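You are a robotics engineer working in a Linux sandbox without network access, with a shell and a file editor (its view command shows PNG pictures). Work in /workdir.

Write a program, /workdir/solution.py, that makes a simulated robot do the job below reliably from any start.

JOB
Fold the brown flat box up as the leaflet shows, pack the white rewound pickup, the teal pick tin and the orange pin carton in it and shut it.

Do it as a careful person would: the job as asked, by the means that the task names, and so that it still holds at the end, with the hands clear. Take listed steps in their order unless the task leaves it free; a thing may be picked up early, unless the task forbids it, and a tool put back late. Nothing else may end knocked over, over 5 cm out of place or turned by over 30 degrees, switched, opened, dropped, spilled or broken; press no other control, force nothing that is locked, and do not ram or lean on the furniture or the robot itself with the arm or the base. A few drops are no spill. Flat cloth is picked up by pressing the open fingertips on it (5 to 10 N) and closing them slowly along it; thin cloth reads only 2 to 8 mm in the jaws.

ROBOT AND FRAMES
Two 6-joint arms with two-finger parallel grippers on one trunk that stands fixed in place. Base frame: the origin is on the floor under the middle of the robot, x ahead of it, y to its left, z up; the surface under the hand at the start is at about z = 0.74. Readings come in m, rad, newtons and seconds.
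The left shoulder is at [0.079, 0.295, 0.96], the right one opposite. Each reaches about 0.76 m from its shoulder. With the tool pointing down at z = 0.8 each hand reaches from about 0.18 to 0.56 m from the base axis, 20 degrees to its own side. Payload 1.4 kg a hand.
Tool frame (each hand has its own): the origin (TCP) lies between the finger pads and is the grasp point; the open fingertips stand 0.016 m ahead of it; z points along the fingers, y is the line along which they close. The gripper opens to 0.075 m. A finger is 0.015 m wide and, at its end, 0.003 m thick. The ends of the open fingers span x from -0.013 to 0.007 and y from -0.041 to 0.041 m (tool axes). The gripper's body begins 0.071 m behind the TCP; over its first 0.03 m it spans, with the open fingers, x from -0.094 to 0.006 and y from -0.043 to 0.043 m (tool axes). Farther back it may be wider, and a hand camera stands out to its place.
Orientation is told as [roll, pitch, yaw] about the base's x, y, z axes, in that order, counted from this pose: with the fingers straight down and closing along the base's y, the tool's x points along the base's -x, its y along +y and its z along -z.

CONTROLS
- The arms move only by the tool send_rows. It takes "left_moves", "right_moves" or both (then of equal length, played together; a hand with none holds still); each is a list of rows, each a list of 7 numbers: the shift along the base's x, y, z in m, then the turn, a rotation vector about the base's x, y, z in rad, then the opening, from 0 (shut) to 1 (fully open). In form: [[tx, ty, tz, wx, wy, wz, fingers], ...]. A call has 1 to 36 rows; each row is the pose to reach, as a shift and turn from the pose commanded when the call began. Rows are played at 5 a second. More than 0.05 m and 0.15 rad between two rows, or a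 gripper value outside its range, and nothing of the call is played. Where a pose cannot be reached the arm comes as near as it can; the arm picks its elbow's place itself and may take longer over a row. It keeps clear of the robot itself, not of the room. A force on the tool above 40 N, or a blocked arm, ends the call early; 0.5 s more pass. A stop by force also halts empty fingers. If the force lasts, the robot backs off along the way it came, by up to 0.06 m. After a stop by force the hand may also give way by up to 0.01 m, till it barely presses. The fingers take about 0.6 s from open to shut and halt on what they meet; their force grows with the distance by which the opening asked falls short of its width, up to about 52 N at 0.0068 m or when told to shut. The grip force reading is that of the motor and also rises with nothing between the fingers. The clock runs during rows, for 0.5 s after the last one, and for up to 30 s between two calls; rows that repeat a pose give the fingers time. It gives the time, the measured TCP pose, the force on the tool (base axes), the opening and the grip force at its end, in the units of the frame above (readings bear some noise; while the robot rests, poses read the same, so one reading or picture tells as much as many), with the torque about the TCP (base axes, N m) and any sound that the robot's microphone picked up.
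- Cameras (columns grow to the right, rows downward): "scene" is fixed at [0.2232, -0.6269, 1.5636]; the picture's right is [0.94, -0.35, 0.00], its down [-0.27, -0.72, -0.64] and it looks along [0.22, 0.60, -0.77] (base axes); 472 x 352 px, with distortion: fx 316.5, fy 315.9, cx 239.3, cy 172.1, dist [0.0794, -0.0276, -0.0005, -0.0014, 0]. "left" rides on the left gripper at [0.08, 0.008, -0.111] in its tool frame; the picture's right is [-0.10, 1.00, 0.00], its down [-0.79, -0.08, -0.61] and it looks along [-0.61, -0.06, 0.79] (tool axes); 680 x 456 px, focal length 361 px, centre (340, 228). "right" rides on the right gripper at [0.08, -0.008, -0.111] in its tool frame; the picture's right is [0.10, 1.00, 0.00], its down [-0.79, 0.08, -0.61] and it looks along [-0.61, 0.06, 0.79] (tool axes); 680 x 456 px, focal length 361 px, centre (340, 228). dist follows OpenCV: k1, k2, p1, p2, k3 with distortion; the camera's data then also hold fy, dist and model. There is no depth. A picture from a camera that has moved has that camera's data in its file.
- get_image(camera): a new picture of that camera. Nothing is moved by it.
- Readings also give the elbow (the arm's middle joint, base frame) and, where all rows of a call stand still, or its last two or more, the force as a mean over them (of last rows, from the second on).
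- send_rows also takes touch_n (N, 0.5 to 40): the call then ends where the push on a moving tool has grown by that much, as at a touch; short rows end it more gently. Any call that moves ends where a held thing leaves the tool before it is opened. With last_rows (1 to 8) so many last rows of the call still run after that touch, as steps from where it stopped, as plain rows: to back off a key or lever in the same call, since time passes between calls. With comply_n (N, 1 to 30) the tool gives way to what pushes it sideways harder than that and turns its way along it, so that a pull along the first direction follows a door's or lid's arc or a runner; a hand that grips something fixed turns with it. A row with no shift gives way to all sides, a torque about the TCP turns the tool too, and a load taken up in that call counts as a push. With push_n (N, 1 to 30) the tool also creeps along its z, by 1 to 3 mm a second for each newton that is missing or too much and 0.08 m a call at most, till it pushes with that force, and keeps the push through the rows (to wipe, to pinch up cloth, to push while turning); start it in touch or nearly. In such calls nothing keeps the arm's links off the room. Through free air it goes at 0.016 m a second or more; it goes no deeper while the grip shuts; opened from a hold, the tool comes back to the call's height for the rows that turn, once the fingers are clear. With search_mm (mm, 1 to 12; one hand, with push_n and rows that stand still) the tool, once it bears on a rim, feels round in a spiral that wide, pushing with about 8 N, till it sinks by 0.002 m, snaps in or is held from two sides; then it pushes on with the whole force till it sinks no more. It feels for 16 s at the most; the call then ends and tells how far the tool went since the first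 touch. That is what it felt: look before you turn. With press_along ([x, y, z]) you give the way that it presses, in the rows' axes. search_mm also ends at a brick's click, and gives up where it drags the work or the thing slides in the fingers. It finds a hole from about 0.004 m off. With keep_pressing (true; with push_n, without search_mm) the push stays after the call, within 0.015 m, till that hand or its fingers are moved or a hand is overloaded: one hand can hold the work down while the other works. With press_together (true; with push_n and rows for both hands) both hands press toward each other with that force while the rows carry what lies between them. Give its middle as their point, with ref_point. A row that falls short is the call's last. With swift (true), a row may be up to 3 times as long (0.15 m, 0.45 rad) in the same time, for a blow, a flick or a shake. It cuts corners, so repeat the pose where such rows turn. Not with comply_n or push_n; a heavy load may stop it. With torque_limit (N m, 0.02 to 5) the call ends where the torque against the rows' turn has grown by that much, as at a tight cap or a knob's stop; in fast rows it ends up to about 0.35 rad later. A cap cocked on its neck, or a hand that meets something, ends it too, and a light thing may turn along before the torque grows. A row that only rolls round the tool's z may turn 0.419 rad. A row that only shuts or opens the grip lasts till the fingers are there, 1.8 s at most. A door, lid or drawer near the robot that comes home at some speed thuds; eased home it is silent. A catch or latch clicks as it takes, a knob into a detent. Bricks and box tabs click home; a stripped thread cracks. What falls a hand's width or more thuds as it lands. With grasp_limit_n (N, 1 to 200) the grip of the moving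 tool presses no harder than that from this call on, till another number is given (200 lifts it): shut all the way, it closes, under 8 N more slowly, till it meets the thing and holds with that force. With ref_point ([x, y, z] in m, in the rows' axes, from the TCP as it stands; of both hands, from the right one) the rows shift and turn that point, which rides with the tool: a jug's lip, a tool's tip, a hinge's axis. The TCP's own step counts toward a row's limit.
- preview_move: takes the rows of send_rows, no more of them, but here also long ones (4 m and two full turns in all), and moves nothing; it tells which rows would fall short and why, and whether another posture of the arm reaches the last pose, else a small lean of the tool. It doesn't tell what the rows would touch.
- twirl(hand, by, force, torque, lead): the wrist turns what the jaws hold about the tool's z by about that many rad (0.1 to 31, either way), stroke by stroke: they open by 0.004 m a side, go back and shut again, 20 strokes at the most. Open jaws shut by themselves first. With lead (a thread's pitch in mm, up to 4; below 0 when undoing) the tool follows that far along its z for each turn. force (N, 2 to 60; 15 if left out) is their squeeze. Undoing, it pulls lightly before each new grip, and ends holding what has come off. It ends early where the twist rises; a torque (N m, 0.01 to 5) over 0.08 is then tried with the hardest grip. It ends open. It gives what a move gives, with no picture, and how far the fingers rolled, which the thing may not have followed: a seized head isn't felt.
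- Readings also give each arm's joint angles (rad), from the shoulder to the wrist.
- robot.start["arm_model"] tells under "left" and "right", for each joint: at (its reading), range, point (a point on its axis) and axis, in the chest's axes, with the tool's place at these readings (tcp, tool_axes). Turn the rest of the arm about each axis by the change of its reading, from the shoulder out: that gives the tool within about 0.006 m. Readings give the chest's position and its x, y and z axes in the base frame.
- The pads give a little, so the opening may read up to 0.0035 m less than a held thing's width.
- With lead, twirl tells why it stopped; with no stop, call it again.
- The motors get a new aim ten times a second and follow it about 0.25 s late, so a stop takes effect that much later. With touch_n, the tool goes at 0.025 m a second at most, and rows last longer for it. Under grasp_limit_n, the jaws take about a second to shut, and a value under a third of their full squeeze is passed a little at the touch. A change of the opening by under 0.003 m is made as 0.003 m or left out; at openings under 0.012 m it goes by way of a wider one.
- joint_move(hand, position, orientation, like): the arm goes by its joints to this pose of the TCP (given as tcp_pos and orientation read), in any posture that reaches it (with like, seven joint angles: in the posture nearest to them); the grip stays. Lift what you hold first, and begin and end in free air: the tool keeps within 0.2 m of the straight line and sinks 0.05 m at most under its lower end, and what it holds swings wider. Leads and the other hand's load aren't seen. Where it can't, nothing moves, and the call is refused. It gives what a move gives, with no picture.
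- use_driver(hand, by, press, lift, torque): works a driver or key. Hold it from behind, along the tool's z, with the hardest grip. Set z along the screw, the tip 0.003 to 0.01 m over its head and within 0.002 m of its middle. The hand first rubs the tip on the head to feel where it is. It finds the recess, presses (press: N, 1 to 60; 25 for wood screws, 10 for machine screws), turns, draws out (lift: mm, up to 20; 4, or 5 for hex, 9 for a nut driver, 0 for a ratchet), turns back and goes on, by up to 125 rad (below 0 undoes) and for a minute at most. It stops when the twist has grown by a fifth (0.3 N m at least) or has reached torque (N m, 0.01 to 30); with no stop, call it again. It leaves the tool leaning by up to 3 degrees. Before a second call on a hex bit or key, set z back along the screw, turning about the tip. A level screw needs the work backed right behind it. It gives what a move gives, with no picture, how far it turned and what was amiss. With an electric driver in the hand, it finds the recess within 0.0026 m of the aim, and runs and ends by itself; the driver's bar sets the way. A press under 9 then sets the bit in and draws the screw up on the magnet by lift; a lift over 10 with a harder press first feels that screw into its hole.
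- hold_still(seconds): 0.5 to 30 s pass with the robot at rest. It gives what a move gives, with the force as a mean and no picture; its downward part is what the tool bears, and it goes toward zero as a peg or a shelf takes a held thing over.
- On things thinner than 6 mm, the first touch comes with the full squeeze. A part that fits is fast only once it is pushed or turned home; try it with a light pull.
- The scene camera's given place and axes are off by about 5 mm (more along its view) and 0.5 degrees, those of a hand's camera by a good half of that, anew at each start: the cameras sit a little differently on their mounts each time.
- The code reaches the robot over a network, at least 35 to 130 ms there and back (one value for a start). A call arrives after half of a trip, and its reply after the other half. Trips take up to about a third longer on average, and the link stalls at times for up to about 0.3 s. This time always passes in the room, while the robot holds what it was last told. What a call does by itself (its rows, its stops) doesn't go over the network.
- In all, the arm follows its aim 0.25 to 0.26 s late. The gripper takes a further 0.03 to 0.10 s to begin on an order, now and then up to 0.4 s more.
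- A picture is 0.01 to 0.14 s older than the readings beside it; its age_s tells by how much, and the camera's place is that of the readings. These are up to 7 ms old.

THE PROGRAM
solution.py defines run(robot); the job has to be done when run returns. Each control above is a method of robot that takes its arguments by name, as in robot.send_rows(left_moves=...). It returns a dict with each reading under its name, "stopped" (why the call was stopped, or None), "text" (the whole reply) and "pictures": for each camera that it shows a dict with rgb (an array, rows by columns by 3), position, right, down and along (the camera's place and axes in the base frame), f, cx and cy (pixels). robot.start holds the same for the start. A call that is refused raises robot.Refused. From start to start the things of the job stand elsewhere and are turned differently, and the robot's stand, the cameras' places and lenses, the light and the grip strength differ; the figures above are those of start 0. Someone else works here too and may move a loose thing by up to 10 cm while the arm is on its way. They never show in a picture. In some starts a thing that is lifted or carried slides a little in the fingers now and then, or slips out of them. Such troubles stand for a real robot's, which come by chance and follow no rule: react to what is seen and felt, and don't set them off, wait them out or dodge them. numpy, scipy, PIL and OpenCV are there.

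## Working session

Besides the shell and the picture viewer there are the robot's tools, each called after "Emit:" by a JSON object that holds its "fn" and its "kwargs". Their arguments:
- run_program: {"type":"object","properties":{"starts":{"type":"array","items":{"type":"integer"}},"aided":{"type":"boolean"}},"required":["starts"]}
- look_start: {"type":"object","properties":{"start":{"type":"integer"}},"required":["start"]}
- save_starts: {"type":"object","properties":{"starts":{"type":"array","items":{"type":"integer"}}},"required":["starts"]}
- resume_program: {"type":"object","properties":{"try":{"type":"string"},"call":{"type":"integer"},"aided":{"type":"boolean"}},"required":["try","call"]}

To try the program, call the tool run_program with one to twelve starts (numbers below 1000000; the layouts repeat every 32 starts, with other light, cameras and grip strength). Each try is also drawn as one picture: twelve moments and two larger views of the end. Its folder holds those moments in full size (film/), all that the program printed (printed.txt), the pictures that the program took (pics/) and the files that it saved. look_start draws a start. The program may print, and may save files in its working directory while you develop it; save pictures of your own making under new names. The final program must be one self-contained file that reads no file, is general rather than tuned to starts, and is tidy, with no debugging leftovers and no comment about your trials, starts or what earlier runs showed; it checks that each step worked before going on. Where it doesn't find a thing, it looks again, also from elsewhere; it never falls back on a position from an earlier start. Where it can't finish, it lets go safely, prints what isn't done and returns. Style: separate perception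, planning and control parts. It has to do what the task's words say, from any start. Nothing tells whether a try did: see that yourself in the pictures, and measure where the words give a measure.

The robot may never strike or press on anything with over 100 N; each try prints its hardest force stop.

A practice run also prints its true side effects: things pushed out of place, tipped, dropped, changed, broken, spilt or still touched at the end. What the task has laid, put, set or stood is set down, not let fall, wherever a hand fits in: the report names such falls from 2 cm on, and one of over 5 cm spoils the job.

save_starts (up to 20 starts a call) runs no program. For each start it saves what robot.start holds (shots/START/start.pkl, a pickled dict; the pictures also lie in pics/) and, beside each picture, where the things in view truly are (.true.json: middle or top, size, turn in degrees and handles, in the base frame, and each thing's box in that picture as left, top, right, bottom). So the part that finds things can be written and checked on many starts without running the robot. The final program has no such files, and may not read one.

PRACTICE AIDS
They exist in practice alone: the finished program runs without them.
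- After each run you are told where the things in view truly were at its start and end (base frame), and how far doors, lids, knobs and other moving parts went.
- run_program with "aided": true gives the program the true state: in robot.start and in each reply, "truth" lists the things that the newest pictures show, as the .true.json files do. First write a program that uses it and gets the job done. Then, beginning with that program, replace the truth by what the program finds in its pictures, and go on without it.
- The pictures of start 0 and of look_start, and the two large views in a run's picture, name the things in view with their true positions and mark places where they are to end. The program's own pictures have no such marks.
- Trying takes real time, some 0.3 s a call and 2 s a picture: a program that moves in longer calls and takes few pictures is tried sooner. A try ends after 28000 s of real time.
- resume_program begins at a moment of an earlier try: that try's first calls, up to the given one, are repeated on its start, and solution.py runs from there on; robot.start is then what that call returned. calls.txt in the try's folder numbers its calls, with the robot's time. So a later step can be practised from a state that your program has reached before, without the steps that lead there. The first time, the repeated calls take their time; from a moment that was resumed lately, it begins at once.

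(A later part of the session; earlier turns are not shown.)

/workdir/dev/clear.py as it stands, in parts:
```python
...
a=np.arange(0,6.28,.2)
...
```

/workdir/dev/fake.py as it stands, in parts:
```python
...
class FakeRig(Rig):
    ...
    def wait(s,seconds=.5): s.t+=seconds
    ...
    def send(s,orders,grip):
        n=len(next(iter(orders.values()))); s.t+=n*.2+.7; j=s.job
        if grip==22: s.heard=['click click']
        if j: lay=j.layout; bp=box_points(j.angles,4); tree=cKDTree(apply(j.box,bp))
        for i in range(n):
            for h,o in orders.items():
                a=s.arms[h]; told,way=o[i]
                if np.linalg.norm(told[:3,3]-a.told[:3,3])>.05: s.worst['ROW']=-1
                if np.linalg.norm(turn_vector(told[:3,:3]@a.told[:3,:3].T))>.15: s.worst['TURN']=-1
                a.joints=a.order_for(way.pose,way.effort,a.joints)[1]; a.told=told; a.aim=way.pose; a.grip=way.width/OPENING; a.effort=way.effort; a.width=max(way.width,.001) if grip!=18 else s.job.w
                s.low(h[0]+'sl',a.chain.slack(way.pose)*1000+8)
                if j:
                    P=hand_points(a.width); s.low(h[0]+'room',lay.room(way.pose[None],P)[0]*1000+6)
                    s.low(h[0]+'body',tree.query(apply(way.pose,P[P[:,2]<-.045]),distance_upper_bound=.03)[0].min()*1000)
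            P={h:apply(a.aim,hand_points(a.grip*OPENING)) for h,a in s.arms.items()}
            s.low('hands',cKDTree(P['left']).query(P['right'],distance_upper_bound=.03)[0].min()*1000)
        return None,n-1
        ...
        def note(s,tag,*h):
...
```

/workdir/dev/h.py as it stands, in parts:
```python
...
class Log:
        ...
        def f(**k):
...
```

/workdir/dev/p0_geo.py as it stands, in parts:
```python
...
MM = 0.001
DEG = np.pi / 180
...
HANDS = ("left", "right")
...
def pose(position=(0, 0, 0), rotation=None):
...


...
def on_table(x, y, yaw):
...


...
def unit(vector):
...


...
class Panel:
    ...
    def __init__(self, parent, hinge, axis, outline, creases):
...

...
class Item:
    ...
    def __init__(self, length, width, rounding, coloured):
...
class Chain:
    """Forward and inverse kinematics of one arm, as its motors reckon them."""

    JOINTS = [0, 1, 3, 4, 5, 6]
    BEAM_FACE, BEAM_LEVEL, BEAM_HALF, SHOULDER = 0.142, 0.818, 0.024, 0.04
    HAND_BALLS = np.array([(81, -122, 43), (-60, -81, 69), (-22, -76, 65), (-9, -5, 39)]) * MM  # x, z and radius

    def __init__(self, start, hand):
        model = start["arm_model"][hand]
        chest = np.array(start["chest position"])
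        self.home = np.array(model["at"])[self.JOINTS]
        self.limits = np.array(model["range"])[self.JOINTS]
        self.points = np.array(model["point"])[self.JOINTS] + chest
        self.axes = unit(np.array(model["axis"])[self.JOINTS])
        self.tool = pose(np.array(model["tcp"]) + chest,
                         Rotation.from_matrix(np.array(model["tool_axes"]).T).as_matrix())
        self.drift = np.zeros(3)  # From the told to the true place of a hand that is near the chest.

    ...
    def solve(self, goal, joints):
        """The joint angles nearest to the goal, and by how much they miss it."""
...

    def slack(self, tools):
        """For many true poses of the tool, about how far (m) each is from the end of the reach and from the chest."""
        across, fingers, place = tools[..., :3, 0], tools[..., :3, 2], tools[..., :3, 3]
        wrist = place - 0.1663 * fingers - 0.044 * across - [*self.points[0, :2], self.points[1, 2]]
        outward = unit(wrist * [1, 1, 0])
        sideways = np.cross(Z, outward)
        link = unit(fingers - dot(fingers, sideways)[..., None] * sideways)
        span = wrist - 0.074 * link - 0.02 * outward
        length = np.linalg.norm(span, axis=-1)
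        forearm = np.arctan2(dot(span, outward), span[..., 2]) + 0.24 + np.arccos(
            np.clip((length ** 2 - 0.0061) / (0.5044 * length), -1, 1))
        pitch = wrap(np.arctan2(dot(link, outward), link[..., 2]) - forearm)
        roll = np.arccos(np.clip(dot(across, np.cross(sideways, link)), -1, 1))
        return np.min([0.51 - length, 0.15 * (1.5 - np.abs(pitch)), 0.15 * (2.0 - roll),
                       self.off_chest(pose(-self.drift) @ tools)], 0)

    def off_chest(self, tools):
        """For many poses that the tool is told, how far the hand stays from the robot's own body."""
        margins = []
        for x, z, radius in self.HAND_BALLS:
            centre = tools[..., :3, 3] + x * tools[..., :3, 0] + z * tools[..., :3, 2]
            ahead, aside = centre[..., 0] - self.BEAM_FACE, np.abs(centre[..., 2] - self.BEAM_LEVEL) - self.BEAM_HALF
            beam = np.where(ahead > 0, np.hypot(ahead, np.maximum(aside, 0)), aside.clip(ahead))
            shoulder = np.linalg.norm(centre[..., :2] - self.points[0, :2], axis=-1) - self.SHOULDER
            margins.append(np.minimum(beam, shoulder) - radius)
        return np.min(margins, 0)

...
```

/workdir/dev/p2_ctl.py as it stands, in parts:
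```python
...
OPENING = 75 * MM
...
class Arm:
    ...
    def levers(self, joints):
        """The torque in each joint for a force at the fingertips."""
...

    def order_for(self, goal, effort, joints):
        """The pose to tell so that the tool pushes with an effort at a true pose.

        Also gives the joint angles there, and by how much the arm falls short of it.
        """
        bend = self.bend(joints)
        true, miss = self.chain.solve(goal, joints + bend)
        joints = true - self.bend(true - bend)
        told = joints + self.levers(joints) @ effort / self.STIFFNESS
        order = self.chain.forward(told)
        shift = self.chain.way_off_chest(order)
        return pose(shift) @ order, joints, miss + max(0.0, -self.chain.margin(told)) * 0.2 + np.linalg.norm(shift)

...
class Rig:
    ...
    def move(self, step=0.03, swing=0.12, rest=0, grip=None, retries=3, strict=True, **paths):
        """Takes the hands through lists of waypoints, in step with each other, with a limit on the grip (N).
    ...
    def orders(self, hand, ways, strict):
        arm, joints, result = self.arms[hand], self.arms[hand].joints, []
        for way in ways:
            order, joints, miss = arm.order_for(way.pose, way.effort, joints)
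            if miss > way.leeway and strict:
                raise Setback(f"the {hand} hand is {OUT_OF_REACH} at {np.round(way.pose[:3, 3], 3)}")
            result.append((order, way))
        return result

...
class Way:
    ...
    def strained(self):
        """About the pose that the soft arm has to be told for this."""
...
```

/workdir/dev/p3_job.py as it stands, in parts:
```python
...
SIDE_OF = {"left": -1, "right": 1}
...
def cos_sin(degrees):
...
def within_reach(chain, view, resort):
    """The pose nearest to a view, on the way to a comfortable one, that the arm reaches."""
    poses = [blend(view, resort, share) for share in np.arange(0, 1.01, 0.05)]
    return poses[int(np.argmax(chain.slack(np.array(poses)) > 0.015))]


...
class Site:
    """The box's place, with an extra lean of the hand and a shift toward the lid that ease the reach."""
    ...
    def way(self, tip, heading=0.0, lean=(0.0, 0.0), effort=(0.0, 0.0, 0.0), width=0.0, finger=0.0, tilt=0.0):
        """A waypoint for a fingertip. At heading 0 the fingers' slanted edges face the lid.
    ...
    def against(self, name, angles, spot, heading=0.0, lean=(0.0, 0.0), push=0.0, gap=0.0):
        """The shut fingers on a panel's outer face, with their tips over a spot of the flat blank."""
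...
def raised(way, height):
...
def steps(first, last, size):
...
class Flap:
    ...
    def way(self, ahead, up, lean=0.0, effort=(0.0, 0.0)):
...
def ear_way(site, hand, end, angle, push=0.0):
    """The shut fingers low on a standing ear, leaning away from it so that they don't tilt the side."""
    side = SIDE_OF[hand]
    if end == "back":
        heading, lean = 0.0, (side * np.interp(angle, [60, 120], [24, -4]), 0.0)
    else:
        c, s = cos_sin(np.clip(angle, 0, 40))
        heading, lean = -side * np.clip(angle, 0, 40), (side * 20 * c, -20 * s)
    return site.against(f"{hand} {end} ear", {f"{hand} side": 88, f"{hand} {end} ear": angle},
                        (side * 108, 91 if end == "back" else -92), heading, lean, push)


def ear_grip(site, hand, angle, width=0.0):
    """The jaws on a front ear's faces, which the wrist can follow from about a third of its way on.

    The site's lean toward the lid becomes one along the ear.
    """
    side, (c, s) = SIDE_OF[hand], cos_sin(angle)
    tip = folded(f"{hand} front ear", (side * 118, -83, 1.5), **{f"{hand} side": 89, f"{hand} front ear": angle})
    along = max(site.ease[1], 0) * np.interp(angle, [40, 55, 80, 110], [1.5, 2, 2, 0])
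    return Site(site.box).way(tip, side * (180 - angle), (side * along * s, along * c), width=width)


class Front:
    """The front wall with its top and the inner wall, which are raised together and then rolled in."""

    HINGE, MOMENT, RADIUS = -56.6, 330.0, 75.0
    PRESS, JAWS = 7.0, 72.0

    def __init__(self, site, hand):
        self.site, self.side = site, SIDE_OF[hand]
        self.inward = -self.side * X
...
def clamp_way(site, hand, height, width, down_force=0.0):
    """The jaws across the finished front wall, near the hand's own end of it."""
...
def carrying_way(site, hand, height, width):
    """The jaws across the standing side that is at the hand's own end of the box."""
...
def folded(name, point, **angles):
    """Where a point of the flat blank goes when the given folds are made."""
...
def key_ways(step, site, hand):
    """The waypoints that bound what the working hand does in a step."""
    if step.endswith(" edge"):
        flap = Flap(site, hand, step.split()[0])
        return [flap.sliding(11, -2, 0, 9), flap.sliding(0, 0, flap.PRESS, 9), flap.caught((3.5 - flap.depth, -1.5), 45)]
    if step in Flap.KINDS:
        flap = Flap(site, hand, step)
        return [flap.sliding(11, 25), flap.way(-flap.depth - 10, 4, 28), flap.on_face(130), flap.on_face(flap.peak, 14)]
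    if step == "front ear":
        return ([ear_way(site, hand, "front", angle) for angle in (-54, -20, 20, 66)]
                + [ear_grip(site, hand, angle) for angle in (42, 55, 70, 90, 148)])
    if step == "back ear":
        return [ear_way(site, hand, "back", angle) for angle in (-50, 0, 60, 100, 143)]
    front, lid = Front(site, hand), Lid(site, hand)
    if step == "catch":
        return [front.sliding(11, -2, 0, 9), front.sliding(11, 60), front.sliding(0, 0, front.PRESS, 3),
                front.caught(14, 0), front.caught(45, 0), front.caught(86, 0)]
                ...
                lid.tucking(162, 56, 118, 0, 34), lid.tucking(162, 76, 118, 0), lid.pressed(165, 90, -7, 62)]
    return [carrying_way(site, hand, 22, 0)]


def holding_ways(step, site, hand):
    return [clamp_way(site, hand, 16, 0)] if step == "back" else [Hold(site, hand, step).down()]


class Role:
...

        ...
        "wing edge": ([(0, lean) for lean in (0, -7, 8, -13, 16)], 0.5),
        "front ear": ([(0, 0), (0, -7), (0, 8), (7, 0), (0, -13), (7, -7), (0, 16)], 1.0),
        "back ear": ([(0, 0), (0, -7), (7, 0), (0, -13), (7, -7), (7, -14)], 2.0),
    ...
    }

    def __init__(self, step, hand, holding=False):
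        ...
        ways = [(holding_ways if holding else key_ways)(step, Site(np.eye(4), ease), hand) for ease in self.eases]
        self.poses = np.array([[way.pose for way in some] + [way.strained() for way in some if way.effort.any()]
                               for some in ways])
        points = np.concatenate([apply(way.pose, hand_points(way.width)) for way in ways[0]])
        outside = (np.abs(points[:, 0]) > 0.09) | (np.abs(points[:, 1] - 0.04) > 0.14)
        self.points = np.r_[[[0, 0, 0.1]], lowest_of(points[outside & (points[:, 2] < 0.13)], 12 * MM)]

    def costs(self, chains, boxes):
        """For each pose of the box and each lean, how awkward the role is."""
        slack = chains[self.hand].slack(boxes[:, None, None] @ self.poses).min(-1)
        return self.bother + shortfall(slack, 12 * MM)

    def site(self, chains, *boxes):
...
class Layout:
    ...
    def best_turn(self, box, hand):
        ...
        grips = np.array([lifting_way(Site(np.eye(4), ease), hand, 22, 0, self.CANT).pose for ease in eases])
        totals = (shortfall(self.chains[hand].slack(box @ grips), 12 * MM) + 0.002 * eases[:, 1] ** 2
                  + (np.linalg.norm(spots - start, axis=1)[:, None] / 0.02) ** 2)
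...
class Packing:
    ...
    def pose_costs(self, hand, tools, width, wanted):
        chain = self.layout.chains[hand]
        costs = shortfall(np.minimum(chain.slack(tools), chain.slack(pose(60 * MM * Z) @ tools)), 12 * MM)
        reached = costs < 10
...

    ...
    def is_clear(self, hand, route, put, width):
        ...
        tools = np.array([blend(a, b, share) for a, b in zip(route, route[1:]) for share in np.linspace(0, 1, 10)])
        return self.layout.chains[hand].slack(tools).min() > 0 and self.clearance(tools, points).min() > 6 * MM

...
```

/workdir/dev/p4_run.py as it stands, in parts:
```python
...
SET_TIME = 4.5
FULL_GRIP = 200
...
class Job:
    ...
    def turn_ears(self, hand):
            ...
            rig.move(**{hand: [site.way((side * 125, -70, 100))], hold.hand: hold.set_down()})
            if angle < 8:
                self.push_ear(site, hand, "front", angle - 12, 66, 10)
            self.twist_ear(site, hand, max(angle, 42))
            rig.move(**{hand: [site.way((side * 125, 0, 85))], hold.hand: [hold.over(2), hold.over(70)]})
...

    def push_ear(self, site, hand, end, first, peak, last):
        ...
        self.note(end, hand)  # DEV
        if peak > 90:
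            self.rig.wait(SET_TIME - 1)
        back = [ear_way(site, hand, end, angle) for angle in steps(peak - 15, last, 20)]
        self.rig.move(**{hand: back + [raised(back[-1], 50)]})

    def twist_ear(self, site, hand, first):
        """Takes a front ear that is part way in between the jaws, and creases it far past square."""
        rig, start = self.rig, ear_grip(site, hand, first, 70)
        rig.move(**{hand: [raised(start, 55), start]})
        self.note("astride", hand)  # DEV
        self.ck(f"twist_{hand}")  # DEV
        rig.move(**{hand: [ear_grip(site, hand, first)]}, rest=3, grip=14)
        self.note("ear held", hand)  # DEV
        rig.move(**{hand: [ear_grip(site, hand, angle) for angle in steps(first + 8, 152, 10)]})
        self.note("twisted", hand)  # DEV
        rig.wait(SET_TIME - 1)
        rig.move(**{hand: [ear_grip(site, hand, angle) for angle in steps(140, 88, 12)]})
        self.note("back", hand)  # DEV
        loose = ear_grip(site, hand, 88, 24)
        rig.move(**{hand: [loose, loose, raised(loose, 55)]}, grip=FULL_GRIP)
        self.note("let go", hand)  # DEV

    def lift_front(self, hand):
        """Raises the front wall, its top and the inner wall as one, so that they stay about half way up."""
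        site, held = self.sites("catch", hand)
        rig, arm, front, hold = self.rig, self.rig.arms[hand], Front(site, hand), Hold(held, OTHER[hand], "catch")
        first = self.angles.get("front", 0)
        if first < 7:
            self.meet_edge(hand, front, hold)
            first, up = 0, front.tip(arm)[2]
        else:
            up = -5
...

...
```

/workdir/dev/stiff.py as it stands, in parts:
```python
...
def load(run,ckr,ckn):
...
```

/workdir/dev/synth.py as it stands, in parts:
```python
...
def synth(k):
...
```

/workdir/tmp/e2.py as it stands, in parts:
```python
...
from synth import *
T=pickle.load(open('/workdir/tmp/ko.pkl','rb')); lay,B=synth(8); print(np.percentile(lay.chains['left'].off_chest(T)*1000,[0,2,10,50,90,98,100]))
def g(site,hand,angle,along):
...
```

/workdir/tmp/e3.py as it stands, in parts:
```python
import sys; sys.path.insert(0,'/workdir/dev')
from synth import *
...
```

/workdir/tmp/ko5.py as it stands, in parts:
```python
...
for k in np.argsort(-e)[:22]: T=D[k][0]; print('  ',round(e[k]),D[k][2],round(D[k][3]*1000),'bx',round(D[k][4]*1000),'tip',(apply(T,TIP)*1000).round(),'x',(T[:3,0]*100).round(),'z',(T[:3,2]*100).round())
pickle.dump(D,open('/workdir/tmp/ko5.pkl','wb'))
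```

```bash
cd /workdir; cat > tmp/ko6.py <<'EOF'
import sys; sys.path.insert(0,'/workdir/dev')
from synth import *
ch=synth(8)[0].chains['left']; sh=ch.points[0,:2]
D=[(T,'',"old",0.,0) for T in pickle.load(open('/workdir/tmp/ko.pkl','rb'))]+[(d[0],d[1],d[2],0.,d[4]) for d in pickle.load(open('/workdir/tmp/ko5.pkl','rb'))]
N=sum([pickle.load(open(f'/workdir/runs/095_start{k}/probe.pkl','rb')) for k in (40,41)],[])
print(Counter(re.sub(r'[\d.]+','#',d[1])[:90] for d in N))
D+=[d for d in N if 'body' in d[1]]
T=np.array([d[0] for d in D]); Wd=np.array([d[3] for d in D]); kinds=np.array([d[2] for d in D])
e=ch.off_chest(T)*1000
for w in (0,.036,.072): print(w,np.percentile(e[Wd==w],[0,10,50,90,100]))
def terms(p):
    sph=p[4:].reshape(-1,4); out=[]
    for x,z,r,k in sph:
        P=(T@np.array([x,0,z,1]))[:,:3]; o=[]
        for s in (1,-1):
            Q=P+s*k*20*Wd[:,None]/2*T[:,:3,1]
            be=np.c_[Q[:,0]-p[0],np.abs(Q[:,2]-p[1])-p[3]]
            o.append(np.minimum(np.linalg.norm(np.maximum(be,0),axis=-1)+np.minimum(be.max(-1),0),np.linalg.norm(Q[:,:2]-sh,axis=-1)-p[2])-r)
        out.append(np.min(o,0))
    return np.array(out).T
def res(p,p0): return np.r_[terms(p).min(1)*1000,(p-p0)*30]
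rng=np.random.default_rng(0)
for p0 in ([.142,.818,.04,.024, .081,-.122,.042,0, -.06,-.081,.068,0.01, -.022,-.076,.064,0.01, -.009,-.005,.038,.05],
           [.142,.818,.04,.024, .081,-.122,.042,0, -.06,-.081,.068,0.0, -.022,-.076,.064,0.0, -.009,-.005,.038,.05, -.04,-.05,.04,.05]):
    p0=np.array(p0); best=None
    for k in range(14):
        s=least_squares(res,p0+rng.normal(0,.005,len(p0))*(k>0),args=(p0,),loss='soft_l1',f_scale=2)
        if best is None or s.cost<best.cost: best=s
    p=best.x.round(3); M=terms(p)*1000; e=M.min(1)
    print(round(best.cost),(p[:4]*1000).round(),(p[4:].reshape(-1,4)*(1000,1000,1000,20)).round(2).tolist(),np.bincount(M.argmin(1)))
    for w in (0,.036,.072):
        for kd in sorted(set(kinds[Wd==w])): m=(Wd==w)&(kinds==kd); print('  ',w,kd,m.sum(),np.percentile(e[m],[0,10,50,90,100]))
EOF
OMP_NUM_THREADS=1 python3 tmp/ko6.py
```

```text
Counter({"left hand would fall short: row # (row #: the arm would meet the robot's body; short by # ": 235, '': 24, 'left hand would fall short: row #, # (row #: joint # at its end (# is at the shoulder); sh': 1})
0 [-12.5  -5.7  -0.6   3.6  22.9]
0.036 [-12.4  -1.8   8.6  12.2  14.7]
0.072 [-13.3   0.6  21.1  25.8  30.9]
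2549 [136. 819.  32.  23.] [[83.0, -126.0, 47.0, 0.02], [-65.0, -77.0, 71.0, 0.86], [-26.0, -85.0, 73.0, 0.6], [-8.0, -12.0, 45.0, 1.02]] [ 81 246 202 149]
   0 back 15 [-7.5 -7.4 -5.9 -4.6 -4.1]
   0 catch 26 [-8.2 -7.4 -1.6  1.   9.1]
   0 ear 16 [-6.5 -4.3 -1.9  1.5  3. ]
   0 grip 52 [-5.6 -4.3 -0.7  2.4  5.3]
   0 old 279 [-13.   -4.4   0.    5.3  27.2]
   0 roll 24 [-5.7 -4.9  0.9  6.2  7.5]
   0 shut 31 [0.5 1.1 1.9 2.7 2.9]
   0.036 any 39 [-15.5  -9.7  -1.3   4.9   6.7]
   0.036 catch 8 [-9.1 -7.1 -2.5  0.7  2.9]
   0.036 grip 34 [-5.9 -4.3 -1.2  1.7  3.3]
   0.072 any 63 [-21.5  -8.   -1.    5.3  14.3]
   0.072 catch 24 [-8.7 -7.9 -2.3 -0.2  6.5]
   0.072 grip 67 [-6.1 -1.8  0.1  3.4  4.5]
2201 [138. 823.  34.  20.] [[82.0, -126.0, 46.0, -0.02], [-65.0, -76.0, 68.0, -0.86], [-26.0, -90.0, 72.0, 0.04], [-5.0, -1.0, 39.0, 0.96], [-16.0, -50.0, 55.0, 1.02]] [ 85 243 147  87 116]
   0 back 15 [-7.6 -7.4 -5.6 -4.7 -4.6]
   0 catch 26 [-7.5 -6.9 -0.8  1.7  8.9]
   0 ear 16 [-6.9 -4.5 -2.5  1.1  2.5]
   0 grip 52 [-5.4 -4.  -0.4  3.   5.8]
   0 old 279 [-13.5  -4.2  -0.2   4.7  23.3]
   0 roll 24 [-5.1 -2.8  0.1  2.5  5.3]
   0 shut 31 [-1.3 -0.8  0.9  1.5  1.9]
   0.036 any 39 [-14.7  -8.9  -1.1   3.1   5.5]
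   0.036 catch 8 [-7.4 -4.5 -1.1  1.7  1.9]
   0.036 grip 34 [-5.3 -4.1 -1.2  1.9  3.5]
   0.072 any 63 [-20.1  -6.8  -0.6   3.8   5.3]
   0.072 catch 24 [-6.4 -5.7 -1.3  1.8  2.5]
   0.072 grip 67 [-5.5 -1.7  0.3  3.5  4.8]
```

```bash
cd /workdir; python3 - <<'EOF'
p='dev/p0_geo.py'; s=open(p).read()
def rep(a,b,n=1):
    global s
    assert s.count(a)>=1,a
    s=s.replace(a,b)
old=s[s.index('    def off_chest'):]
new='''    def off_chest(self, tools, width):
        """For many poses that the tool is told, how far the hand stays from the robot's own body."""
        margins = []
        for (x, z, radius), spread in [*product(self.BODY_BALLS, [0]), *product(self.FINGER_BALLS, (-0.47, 0.47))]:
            centre = (tools[..., :3, 3] + x * tools[..., :3, 0] + z * tools[..., :3, 2]
                      + spread * np.asarray(width)[..., None] * tools[..., :3, 1])
            ahead, aside = centre[..., 0] - self.BEAM_FACE, np.abs(centre[..., 2] - self.BEAM_LEVEL) - self.BEAM_HALF
            beam = np.where(ahead > 0, np.hypot(ahead, np.maximum(aside, 0)), np.maximum(ahead, aside))
            shoulder = np.linalg.norm(centre[..., :2] - self.points[0, :2], axis=-1) - self.SHOULDER
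            margins.append(np.minimum(beam, shoulder) - radius)
        return np.min(margins, 0)

    def way_off_chest(self, tool, width):
        """The least shift that keeps the hand off the robot's body."""
        gap, *nearby = self.off_chest(np.array([pose(shift) @ tool for shift in (0 * X, MM * X, MM * Y, MM * Z)]), width)
        return max(3 * MM - gap, 0) * unit(np.array(nearby) - gap)
'''
s=s.replace(old,new)
rep(s[s.index("    BEAM_FACE, BEAM"):s.index("\n    def __init__(self, start, hand)")],"""    BEAM_FACE, BEAM_LEVEL, BEAM_HALF, SHOULDER = 0.138, 0.823, 0.02, 0.034
    BODY_BALLS = np.array([(82, -126, 46), (-26, -90, 72)]) * MM  # x, z and radius, in the tool's frame
    FINGER_BALLS = np.array([(-65, -76, 68), (-16, -50, 56), (-5, -1, 40)]) * MM
""")
rep("def slack(self, tools):","def slack(self, tools, width=0.0):")
rep("self.off_chest(pose(-self.drift) @ tools)]","self.off_chest(pose(-self.drift) @ tools, width)]")
open(p,'w').write(s)
p='dev/p2_ctl.py'; s=open(p).read()
rep("def order_for(self, goal, effort, joints):","def order_for(self, way, joints):")
rep('"""The pose to tell so that the tool pushes with an effort at a true pose.','"""The pose to tell so that the tool pushes with a waypoint\'s effort at its true pose.')
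rep("self.chain.solve(goal, joints + bend)","self.chain.solve(way.pose, joints + bend)")
rep("self.levers(joints) @ effort / self.STIFFNESS","self.levers(joints) @ way.effort / self.STIFFNESS")
rep("self.chain.way_off_chest(order)","self.chain.way_off_chest(order, way.width)")
rep("arm.order_for(way.pose, way.effort, joints)","arm.order_for(way, joints)")
open(p,'w').write(s)
p='dev/p3_job.py'; s=open(p).read()
rep("chain.slack(np.array(poses)) > 0.015","chain.slack(np.array(poses), OPENING) > 0.012")
rep("""        self.poses = np.array([[way.pose for way in some] + [way.strained() for way in some if way.effort.any()]
                               for some in ways])
""","""        self.poses = np.array([[way.pose for way in some] + [way.strained() for way in some if way.effort.any()]
                               for some in ways])
        self.widths = np.array([way.width for way in ways[0]] + [way.width for way in ways[0] if way.effort.any()])
""")
rep("slack(boxes[:, None, None] @ self.poses).min(-1)","slack(boxes[:, None, None] @ self.poses, self.widths).min(-1)")
rep("slack(box @ grips), 12 * MM)","slack(box @ grips, 40 * MM), 12 * MM)")
rep("np.minimum(chain.slack(tools), chain.slack(pose(60 * MM * Z) @ tools))","np.minimum(chain.slack(tools, width), chain.slack(pose(60 * MM * Z) @ tools, width))")
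rep("slack(tools).min() > 0","slack(tools, width).min() > 0")
rep("    return [carrying_way(site, hand, 22, 0)]","    return [carrying_way(site, hand, 22, 40)]")
rep("[clamp_way(site, hand, 16, 0)] if step","[clamp_way(site, hand, 16, 30)] if step")
open(p,'w').write(s)
p='dev/fake.py'; s=open(p).read()
rep("a.order_for(way.pose,way.effort,a.joints)","a.order_for(way,a.joints)")
rep("a.chain.slack(way.pose)*1000","a.chain.slack(way.pose,way.width)*1000")
open(p,'w').write(s)
EOF
cat > tmp/e2.py <<'EOF'
import sys; sys.path.insert(0,'/workdir/dev')
from synth import *
lay,B=synth(8); ch=lay.chains['left']
D=[(T,'',"old",0.,0) for T in pickle.load(open('/workdir/tmp/ko.pkl','rb'))]+[(d[0],d[1],d[2],0.,d[4]) for d in pickle.load(open('/workdir/tmp/ko5.pkl','rb'))]+[d for k in (40,41) for d in pickle.load(open(f'/workdir/runs/095_start{k}/probe.pkl','rb')) if 'body' in d[1]]
T=np.array([d[0] for d in D]); Wd=np.array([d[3] for d in D]); print(np.percentile(ch.off_chest(T,Wd)*1000,[0,2,10,50,90,98,100]))
def g(site,hand,angle,along,r=30):
    side, (c, s) = SIDE_OF[hand], cos_sin(angle)
    tip = folded(f"{hand} front ear", (side * 118, -53-r, 1.5), **{f"{hand} side": 87, f"{hand} front ear": angle})
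    return Site(site.box).way(tip, side * (180 - angle), (side * along * s, along * c))
def ew(site,hand,angle,clip):
    side=SIDE_OF[hand]; c, s = cos_sin(np.clip(angle, 0, clip))
    heading, lean = -side * np.clip(angle, 0, clip), (side * 20 * c, -20 * s)
    return site.against(f"{hand} front ear", {f"{hand} side": 88, f"{hand} front ear": angle},(side * 108, -92), heading, lean)
A=(42,50,60,70,80)
for (x,y,yaw) in ((.30,.03,-90),(.30,.07,-93),(.30,.07,-102),(.30,.06,-80)):
    B=on_table(x,y,yaw*DEG); print(x,y,yaw,A)
    for h in HANDS:
        ch=lay.chains[h]
        for e in (16,24,34):
            s=Site(B,(0,e/2,0)); f=lambda ways,w=0: (ch.slack(np.array([k.pose for k in ways]),w*MM)*1000).round().astype(int)
            print('  ',h[0],e,f([ew(s,h,a,a) for a in (20,40,50,60,70)]),*[f([g(s,h,a,e) for a in A],w) for w in (0,40,70)])
EOF
OMP_NUM_THREADS=1 python3 tmp/e2.py
```

```text
[-22.7  -9.3  -5.4  -1.1   3.6   5.9  23.3]
0.3 0.03 -90 (42, 50, 60, 70, 80)
   l 16 [ 9 10 10 12  3] [-4  3 12 22 33] [-15 -10  -3   6  16] [-22 -19 -14  -7   3]
   l 24 [14 16 17 17  8] [ 8 13 20 28 37] [-3  0  6 12 20] [-11  -9  -5   0   7]
   l 34 [22 24 25 24 14] [23 26 31 36 41] [11 13 15 19 24] [ 3  3  5  7 11]
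   r 16 [  9  10  10  10 -22] [-4  3 12 22 33] [-15 -10  -3   6  16] [-22 -19 -14  -7   3]
   r 24 [ 14  16  17  14 -18] [ 8 13 20 28 37] [-3  0  6 12 20] [-11  -9  -5   0   7]
   r 34 [ 22  24  25  20 -12] [23 26 31 36 41] [11 13 15 19 24] [ 3  3  5  7 11]
0.3 0.07 -93 (42, 50, 60, 70, 80)
   l 16 [ 9 10 11 14 16] [-1  5 14 24 35] [-12  -7  -1   8  17] [-19 -16 -11  -4   4]
   l 24 [15 16 18 21 22] [12 16 23 31 39] [ 1  4  9 15 22] [-7 -5 -2  3  9]
   l 34 [24 25 26 30 28] [-12  11  34  39  44] [-12  11  19  23  27] [-12   8   9  11  14]
   r 16 [  9  10   8 -15 -46] [-6  1 10 21 32] [-17 -13  -5   4  14] [-25 -22 -16  -8   1]
   r 24 [ 14  15  14 -11 -42] [ 6 11 18 26 35] [-6 -3  3 10 17] [-14 -12  -8  -2   5]
   r 34 [ 21  23  21  -6 -37] [19 23 27 32 36] [ 7  9 12 16 20] [-1 -1  1  4  8]
0.3 0.07 -102 (42, 50, 60, 70, 80)
   l 16 [14 13 14 16 21] [-1 13 21 30 41] [-1  3  8 15 24] [-7 -5 -2  4 11]
   l 24 [23 21 22 24 29] [-20   2  30  39  47] [-20   2  19  24  31] [-20   2   9  13  18]
   l 34 [34 31 31 33 38] [-43 -23   5  35  55] [-43 -23   5  35  38] [-43 -23   5  24  26]
   r 16 [  2  -6 -20 -51 -81] [-11  -4   6  17  24] [-24 -18 -10   0  11] [-32 -28 -21 -13  -2]
   r 24 [  8   0 -16 -47 -77] [-1  4 12 21 23] [-14 -10  -4   4  12] [-23 -20 -15  -8  -1]
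   r 34 [ 17   8 -10 -41 -71] [10 14 19 22 21] [-3 -1  3  7 12] [-13 -11  -9  -5   0]
0.3 0.06 -80 (42, 50, 60, 70, 80)
   l 16 [  6  -2  -4  -5 -26] [-10  -3   7  18  26] [-23 -17  -9   1  11] [-31 -27 -20 -12  -2]
   l 24 [ 12   4   1   0 -20] [ 0  6 13 22 25] [-13  -9  -2   5  13] [-21 -18 -14  -7   0]
   l 34 [ 19  11   8   6 -12] [12 16 20 25 24] [-1  1  5  9 14] [-10  -9  -7  -3   1]
   r 16 [12 12 13 15  8] [ 6 11 19 29 39] [-3  0  6 13 22] [-10  -8  -4   2  10]
   r 24 [21 19 20 23 12] [20 24 30 37 45] [10 13 17 22 29] [ 4  4  7 11 16]
   r 34 [31 29 30 32 16] [25 39 43 47 52] [25 27 29 32 36] [20 19 19 21 23]
```

```bash
cd /workdir; grep -h -E " (front|astride|ear held|twisted|back|let go):" runs/090_start{47,83,52}/log.txt | grep -E "fe=" | cut -c1-150 | head -44
```

```text
[86] 245s front: LS=90 RS=92 lfe=52 rbe=-41 box[375, 69, 742] -93 t0 |l tip[-66.3, -78.0, 15.2] P[1.9, 1.2, -2.5] w0
[88] 253s astride: LS=90 RS=92 lfe=12 rbe=-41 box[375, 69, 742] -93 t0 |l tip[-75.5, -74.6, 23.3] P[-0.4, 0.4, -1.5] w70
[89] 258s ear held: LS=90 RS=92 lfe=42 rbe=-41 box[375, 70, 742] -93 t0 |l tip[-74.7, -72.8, 23.2] P[-0.2, -0.6, 0.5] w2
[90] 264s twisted: LS=90 lfe=151 lbe=-40 rbe=-41 BW=-2 lid=1 box[375, 70, 742] -93 t0 |l tip[-83.2, -24.1, 22.9] P[0.1, -0.5, 0.5] w2
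[92] 270s back: LS=90 lfe=88 lbe=-40 rbe=-41 BW=-1 box[375, 70, 742] -93 t0 |l tip[-64.4, -52.1, 22.7] P[-0.4, -0.4, 0.4] w2
[93] 272s let go: LS=90 RS=92 lfe=87 rbe=-41 BW=-1 box[375, 70, 742] -93 t0 |l tip[-66.9, -54.8, 77.8] P[0.2, 0.1, 0.5] w24
[96] 285s back: LS=90 RS=91 lfe=87 rfe=-40 lbe=147 rbe=-41 box[375, 70, 741] -93 t0 |l tip[-71.8, 24.3, 12.8] P[-0.2, -0.3, 1.3] w0
[108] 329s front: LS=92 RS=93 rfe=52 lbe=84 box[375, 70, 742] -93 t0 |r tip[68.8, -80.7, 14.3] P[-1.7, 1.4, -2.0] w0
[110] 336s astride: LS=92 RS=92 rfe=13 lbe=84 box[375, 70, 742] -93 t0 |r tip[75.6, -76.3, 24.0] P[0.3, 0.7, -1.5] w70
[111] 342s ear held: LS=92 RS=91 rfe=42 lbe=84 FW=1 BW=-3 lid=2 box[375, 70, 742] -93 t1 |r tip[74.4, -76.3, 23.5] P[0.7, 0.0, 0.5] w2
[112] 347s twisted: RS=92 rfe=152 lbe=84 rbe=-40 BW=1 box[375, 70, 743] -93 t2 |r tip[84.5, -30.8, 22.9] P[-0.5, 1.1, -0.3] w2
[114] 354s back: RS=92 rfe=89 lbe=84 rbe=-40 box[375, 70, 742] -93 t0 |r tip[66.7, -56.0, 22.5] P[-0.1, 0.9, -1.3] w2
[115] 356s let go: LS=92 RS=92 rfe=87 lbe=84 box[375, 70, 742] -93 t0 |r tip[67.2, -54.6, 77.4] P[-0.1, 0.3, 0.8] w23
[118] 369s back: LS=90 RS=92 lfe=87 rfe=87 lbe=84 rbe=145 box[375, 69, 741] -93 t0 |r tip[71.3, 25.9, 13.2] P[0.5, -0.4, 0.4] w0
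[151] 460s front: LS=90 RS=91 lfe=90 rfe=90 lbe=84 rbe=82 FW=89 top=81 IW=98 box[371, 71, 741] -92 t0 |l tip[-34.2, -53.6, 70.4] P[0.5, 0.1, -1.4] w34
[266] 746s let go: LS=90 RS=90 lfe=90 rfe=90 lbe=86 rbe=86 FW=90 top=92 IW=89 lw=99 box[373, 71, 743] -94 t1 |l tip[-77.9, 52.7, 146.3] P[-0.2, -1.1, 
[62] 192s front: LS=93 RS=92 lfe=52 lbe=-39 rbe=-41 box[434, 29, 742] -86 t0 |l tip[-67.9, -79.9, 13.9] P[2.0, 1.6, -1.7] w0
[64] 200s astride: LS=92 RS=92 lfe=14 lbe=-39 rbe=-41 box[434, 29, 742] -86 t0 |l tip[-76.4, -74.7, 24.2] P[-0.0, 0.7, -1.7] w70
[65] 206s ear held: LS=91 RS=92 lfe=42 lbe=-39 rbe=-41 FW=1 BW=-2 lid=2 box[434, 29, 742] -86 t0 |l tip[-75.2, -73.5, 23.7] P[-0.2, 0.1, -0.7] w3
[66] 211s twisted: LS=91 RS=92 lfe=152 lbe=-39 rbe=-41 FW=1 BW=1 box[434, 29, 743] -86 t1 |l tip[-82.8, -28.0, 23.6] P[-0.2, 0.6, -0.6] w3
[68] 218s back: LS=91 RS=92 lfe=89 lbe=-39 rbe=-41 FW=1 box[434, 29, 742] -86 t0 |l tip[-66.1, -54.0, 22.7] P[-0.1, 0.3, 0.1] w3
[69] 219s let go: LS=91 RS=92 lfe=88 lbe=-39 rbe=-41 FW=1 box[434, 29, 742] -86 t0 |l tip[-67.0, -55.7, 77.4] P[0.1, 0.1, 1.3] w24
[72] 233s back: LS=86 RS=92 lfe=88 rfe=-40 lbe=148 rbe=-41 FW=1 box[434, 29, 741] -86 t0 |l tip[-71.9, 24.3, 12.5] P[-0.5, -0.5, 1.2] w0
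[84] 275s front: LS=92 RS=92 lfe=88 rfe=53 lbe=85 FW=1 box[434, 29, 742] -86 t0 |r tip[68.0, -79.1, 15.0] P[-2.0, 1.2, -2.3] w0
[86] 282s astride: LS=92 RS=92 lfe=87 rfe=14 lbe=85 FW=1 box[434, 29, 742] -86 t0 |r tip[75.6, -75.5, 23.5] P[0.3, 0.3, -0.4] w70
[87] 288s ear held: LS=92 RS=91 lfe=87 rfe=42 lbe=85 FW=1 BW=-2 lid=1 box[433, 28, 742] -86 t0 |r tip[74.8, -74.8, 22.2] P[0.1, -1.0, 2.0] w2
[88] 294s twisted: LS=92 RS=90 rfe=151 lbe=85 rbe=-40 FW=1 BW=-1 lid=1 box[433, 29, 743] -86 t1 |r tip[83.9, -27.7, 22.2] P[-0.4, 0.2, 0.9] w2
[90] 300s back: RS=90 lfe=87 rfe=88 lbe=85 rbe=-40 FW=1 box[433, 29, 742] -86 t0 |r tip[66.7, -54.2, 22.9] P[0.3, 0.0, 1.1] w2
[91] 302s let go: LS=92 RS=90 rfe=87 lbe=85 rbe=-40 FW=1 box[433, 29, 742] -86 t0 |r tip[68.4, -55.7, 78.4] P[-0.3, -0.0, 1.5] w24
[94] 316s back: LS=92 RS=91 lfe=87 rfe=87 lbe=85 rbe=146 FW=1 box[433, 28, 741] -86 t0 |r tip[67.2, 28.0, 12.5] P[0.7, -0.8, 1.3] w0
[127] 409s front: LS=91 RS=91 lfe=90 rfe=90 lbe=84 rbe=83 FW=89 top=81 IW=98 box[435, 27, 742] -85 t0 |l tip[-36.8, -53.0, 68.2] P[-0.3, -0.3, 1.8] w3
[184] 574s let go: LS=90 RS=90 lfe=90 rfe=90 lbe=87 rbe=86 FW=90 top=95 IW=86 BW=44 lw=99 box[424, 30, 742] -87 t0 |l tip[-79.1, 51.3, 145.2] P[0.1, -
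[70] 208s front: LS=93 RS=89 lfe=44 rbe=-40 box[356, 107, 742] -90 t0 |l tip[-70.1, -83.0, 13.6] P[1.3, 0.6, -0.2] w0
[72] 216s astride: LS=92 RS=89 lfe=7 rbe=-40 box[356, 107, 742] -90 t0 |l tip[-76.7, -74.7, 24.5] P[-0.0, 0.5, -3.7] w70
[73] 221s ear held: LS=90 RS=89 lfe=42 rbe=-40 BW=-1 box[356, 107, 742] -90 t0 |l tip[-76.2, -74.4, 24.1] P[-0.1, 0.2, -2.7] w3
[74] 226s twisted: LS=94 lfe=94 lbe=-40 rbe=-40 BW=4 box[356, 107, 746] -90 t4 |l tip[-73.7, -51.6, 28.6] P[-5.0, 6.9, -1.7] w27
[77] 237s back: LS=95 lfe=94 lbe=-40 rbe=-40 box[360, 113, 742] -86 t0 |l tip[-66.8, -49.7, 22.6] P[0.0, -1.3, 1.4] w4
[78] 238s let go: LS=95 RS=89 lfe=94 rbe=-40 box[360, 113, 742] -86 t0 |l tip[-68.5, -51.2, 77.6] P[-0.0, -0.7, 2.0] w24
[81] 251s back: LS=91 RS=83 lfe=56 rfe=-39 lbe=131 rbe=-40 FW=1 box[357, 113, 741] -85 t0 |l tip[-74.9, 32.3, 12.6] P[1.4, -1.9, -1.1] w0
[95] 291s astride: LS=92 lfe=55 lbe=75 rbe=-40 box[357, 113, 742] -85 t0 |l tip[-73.0, -70.5, 23.9] P[0.0, -0.4, 0.7] w70
[96] 297s ear held: LS=91 lfe=54 lbe=75 rbe=-40 FW=1 BW=-2 lid=2 box[357, 113, 742] -85 t1 |l tip[-72.3, -69.4, 24.0] P[-0.2, -0.5, 0.4] w3
[98] 303s twisted: LS=89 lfe=151 lbe=75 rbe=-40 BW=-1 lid=1 box[356, 113, 742] -85 t0 |l tip[-82.8, -28.7, 23.2] P[-0.5, 0.7, 0.2] w3
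[100] 311s back: LS=84 lfe=89 lbe=75 rbe=-40 box[356, 113, 741] -85 t0 |l tip[-67.3, -55.4, 24.7] P[0.7, 1.0, -5.5] w3
[101] 312s let go: LS=84 lfe=88 lbe=75 rbe=-40 box[356, 113, 742] -85 t0 |l tip[-67.8, -54.1, 79.0] P[0.0, 0.4, -1.2] w24
```

```bash
cd /workdir; python3 - <<'EOF'
def rep(a,b):
    global s
    assert s.count(a)==1,(s.count(a),a)
    s=s.replace(a,b)
p='dev/p3_job.py'; s=open(p).read()
rep("""        c, s = cos_sin(np.clip(angle, 0, 40))
        heading, lean = -side * np.clip(angle, 0, 40), (side * 20 * c, -20 * s)""","""        c, s = cos_sin(np.clip(angle, 0, 50))
        heading, lean = -side * np.clip(angle, 0, 50), (side * 20 * c, -20 * s)""")
rep(s[s.index("def ear_grip"):s.index("class Front:")],'''def ear_grip(site, hand, angle, width=0.0):
    """The jaws on a front ear's faces, which the wrist can follow from about half of its way on.

    The site's lean toward the lid becomes one along the ear. Near the slot in the floor, the side is
    tilted outward a little, which keeps the ear's end out of it.
    """
    side, (c, s), along = SIDE_OF[hand], cos_sin(angle), 2 * max(site.ease[1], 0)
    folds = {f"{hand} side": np.interp(angle, [78, 88, 110, 130], [89, 85, 85, 88]), f"{hand} front ear": angle}
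    return Site(site.box).way(folded(f"{hand} front ear", (side * 118, -83, 1.5), **folds), side * (180 - angle),
                              (side * along * s, along * c), width=width)


''')
rep("""        return ([ear_way(site, hand, "front", angle) for angle in (-54, -20, 20, 66)]
                + [ear_grip(site, hand, angle) for angle in (42, 55, 70, 90, 148)])""","""        return ([ear_way(site, hand, "front", angle) for angle in (-54, -20, 20, 72)] + [ear_grip(site, hand, 50, 68)]
                + [ear_grip(Site(site.box), hand, angle, 14) for angle in (78, 150)])""")
rep("""[(0, 0), (0, -7), (0, 8), (7, 0), (0, -13), (7, -7), (0, 16)], 1.0)""","""[(0, 0), (0, -7), (0, 7), (7, 0), (0, -13), (7, -7), (0, 12), (0, 17)], 1.0)""")
open(p,'w').write(s)
p='dev/p4_run.py'; s=open(p).read()
rep("""            if angle < 8:
                self.push_ear(site, hand, "front", angle - 12, 66, 10)
            self.twist_ear(site, hand, max(angle, 42))""","""            if angle < 12:
                self.push_ear(site, hand, "front", angle - 12, 72, 10)
            self.twist_ear(site, hand, np.clip(angle, 50, 70))""")
rep("""        if peak > 90:
            self.rig.wait(SET_TIME - 1)
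        back =""","""        self.rig.wait(SET_TIME - 1)
        back =""")
rep(s[s.index("    def twist_ear"):s.index("    def lift_front")],'''    def twist_ear(self, site, hand, first):
        """Takes a front ear that is part way in between the jaws, and creases it far past square.

        A hand that has to lean at first takes a new, upright grip on the way.
        """
        rig, start, upright = self.rig, ear_grip(site, hand, first, 68), Site(site.box)
        rig.move(**{hand: [raised(start, 55), start]})
        self.note("astride", hand)  # DEV
        rig.move(**{hand: [ear_grip(site, hand, first)]}, rest=3, grip=14)
        self.note("ear held", hand)  # DEV
        if site.ease[1] > 0:
            rig.move(**{hand: [ear_grip(site, hand, angle) for angle in steps(first, 78, 8)]
                        + [ear_grip(site, hand, 78, 14)] * 2 + [ear_grip(upright, hand, 78, 14)]})
            rig.move(**{hand: [ear_grip(upright, hand, 78)]}, rest=3)
            self.note("held anew", hand)  # DEV
            first = 78
        rig.move(**{hand: [ear_grip(upright, hand, angle) for angle in steps(first + 7, 152, 9)]})
        self.note("twisted", hand)  # DEV
        rig.wait(SET_TIME - 1)
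        rig.move(**{hand: [ear_grip(upright, hand, angle) for angle in steps(140, 87, 12)]})
        self.note("back", hand)  # DEV
        loose = ear_grip(upright, hand, 87, 24)
        rig.move(**{hand: [loose, loose, raised(loose, 55)]}, grip=FULL_GRIP)
        self.note("let go", hand)  # DEV

''')
open(p,'w').write(s)
EOF
cd dev; (OMP_NUM_THREADS=1 python3 fake.py 8 20 24 2 5 > ../tmp/f1.txt 2>&1 &) ; OMP_NUM_THREADS=1 python3 fake.py 0 1 14 15 19; sleep 5; cat ../tmp/f1.txt
```

```text
0 588 >l(400,69,-84) touch/r{lbody: 7} back/l{rbody: 7} back/r{lbody: 7} rolled/l{rbody: 6, hands: 3} r130/l{rbody: 8, hands: 1} caught 41 41/r{rbody: 6} peak/l{lbody: 1} flap/l{lbody: 1} upright/l{lbody: 4}
1 620 >r(360,70,-80) touch/l{rbody: 7} back/l{rbody: 7} back/r{lbody: 7} touch/r{rbody: 8} hooked/r{rbody: 7} up/r{rbody: 7} rolled/l{rbody: 6, hands: 3} r130/l{rbody: 8, hands: 1} peak/l{lbody: 1} flap/l{lbody: 1} upright/l{lbody: 4}
14 605 touch/r{lbody: 7} back/l{rbody: 7} front/r{lbody: 5} back/r{lbody: 7} rolled/l{rbody: 6, hands: 3} r130/l{rbody: 8, hands: 1} caught 41 41/l{lbody: 2} peak/l{lroom: 4, lbody: 3} view wing/l{lbody: 3} touch/r{lbody: 1} peak/r{lbody: 1} view wing/r{lbody: 1} peak/r{rbody: 1} flap/r{rbody: 1} upright/r{rbody: 4}
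15 591 >l(387,57,-103) touch/r{lbody: 7} back/l{rbody: 7} back/r{lbody: 7} rolled/l{rbody: 6, hands: 3} r130/l{rbody: 8, hands: 1} wing held/r{rsl: 6} peak/r{rbody: 1} flap/r{rbody: 1} upright/l{lbody: 4}
19 588 >l(400,35,-87) touch/r{lbody: 7} back/l{rbody: 7} back/r{lbody: 7} rolled/l{rbody: 6, hands: 3} r130/l{rbody: 8, hands: 1} peak/l{lbody: 1} flap/l{lbody: 1} upright/l{lbody: 4}
8 660 >l(307,84,-90) touch/r{lbody: 7} back/l{rbody: 7} back/r{lbody: 7} >l(327,70,-44) touch/r{rroom: 7, lbody: 7} rolled/r{lbody: 6} r130/r{lbody: 7, hands: 6} touch/l{rbody: 1} peak/l{rbody: 1} view wing/l{rbody: 1} >l(300,70,-87) >l(300,70,-107) up/l{lsl: 7} peak/l{lbody: 1} flap/l{lbody: 1} upright/r{rbody: 4}
20 633 >r(347,104,-87) touch/l{rbody: 7} back/l{rbody: 7} back/r{lbody: 7} >l(340,104,-73) touch/r{rbody: 8} hooked/r{rbody: 6} up/r{rbody: 6} rolled/r{lbody: 6, hands: 3} r130/r{lbody: 8, hands: 1} >l(340,104,-87) peak/l{lbody: 1} flap/l{lbody: 1} upright/l{lbody: 4}
24 622 >l(347,108,-87) touch/r{lbody: 7} back/l{rbody: 7} back/r{lbody: 7} >l(340,108,-107) touch/l{lbody: 8} hooked/l{lbody: 6} up/l{lbody: 6} rolled/l{rbody: 6, hands: 3} r130/l{rbody: 8, hands: 1} peak/l{lroom: 7} pinched/l{lsl: 4} peak/l{lbody: 1} flap/l{lbody: 1} upright/r{rbody: 4}
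2 589 >l(393,28,-83) touch/r{lbody: 7} back/l{rbody: 7} back/r{lbody: 7} rolled/l{rbody: 6, hands: 3} r130/l{rbody: 8, hands: 1} peak/l{lbody: 1} flap/l{lbody: 1} upright/l{lbody: 4}
```

```bash
cd /workdir; cat tmp/sol_full.py; cp tmp/sol_full.py solution.py; cat dev/build.py
```

```text
import sys; sys.path.insert(0,'/workdir/dev')
from h import *
import p4_run

@main
def run(robot):
    j=devjob(robot); j.begin(); j.ck('s0')
    while j.stages: j.next_stage()
    j.finish(); j.note('end')
    print('DONE')
"""concatenate the parts into one self-contained file"""
import re,sys
out=sys.argv[1] if len(sys.argv)>1 else '/workdir/solution.py'
parts=[]
for n in ('p0_geo','p1_vis','p2_ctl','p3_job','p4_run'):
    lines=[l.rstrip('\n') for l in open(f'/workdir/dev/{n}.py') if '# DEV' not in l]
    parts.append('\n'.join(lines).strip('\n'))
text='\n\n\n'.join(parts)+'\n'
text=re.sub(r'\n{3,}(    )',r'\n\n\1',text)
text=re.sub(r'\n{4,}','\n\n\n',text)
open(out,'w').write(text)
compile(text,out,'exec')
print(len(text.splitlines()),'lines')
```

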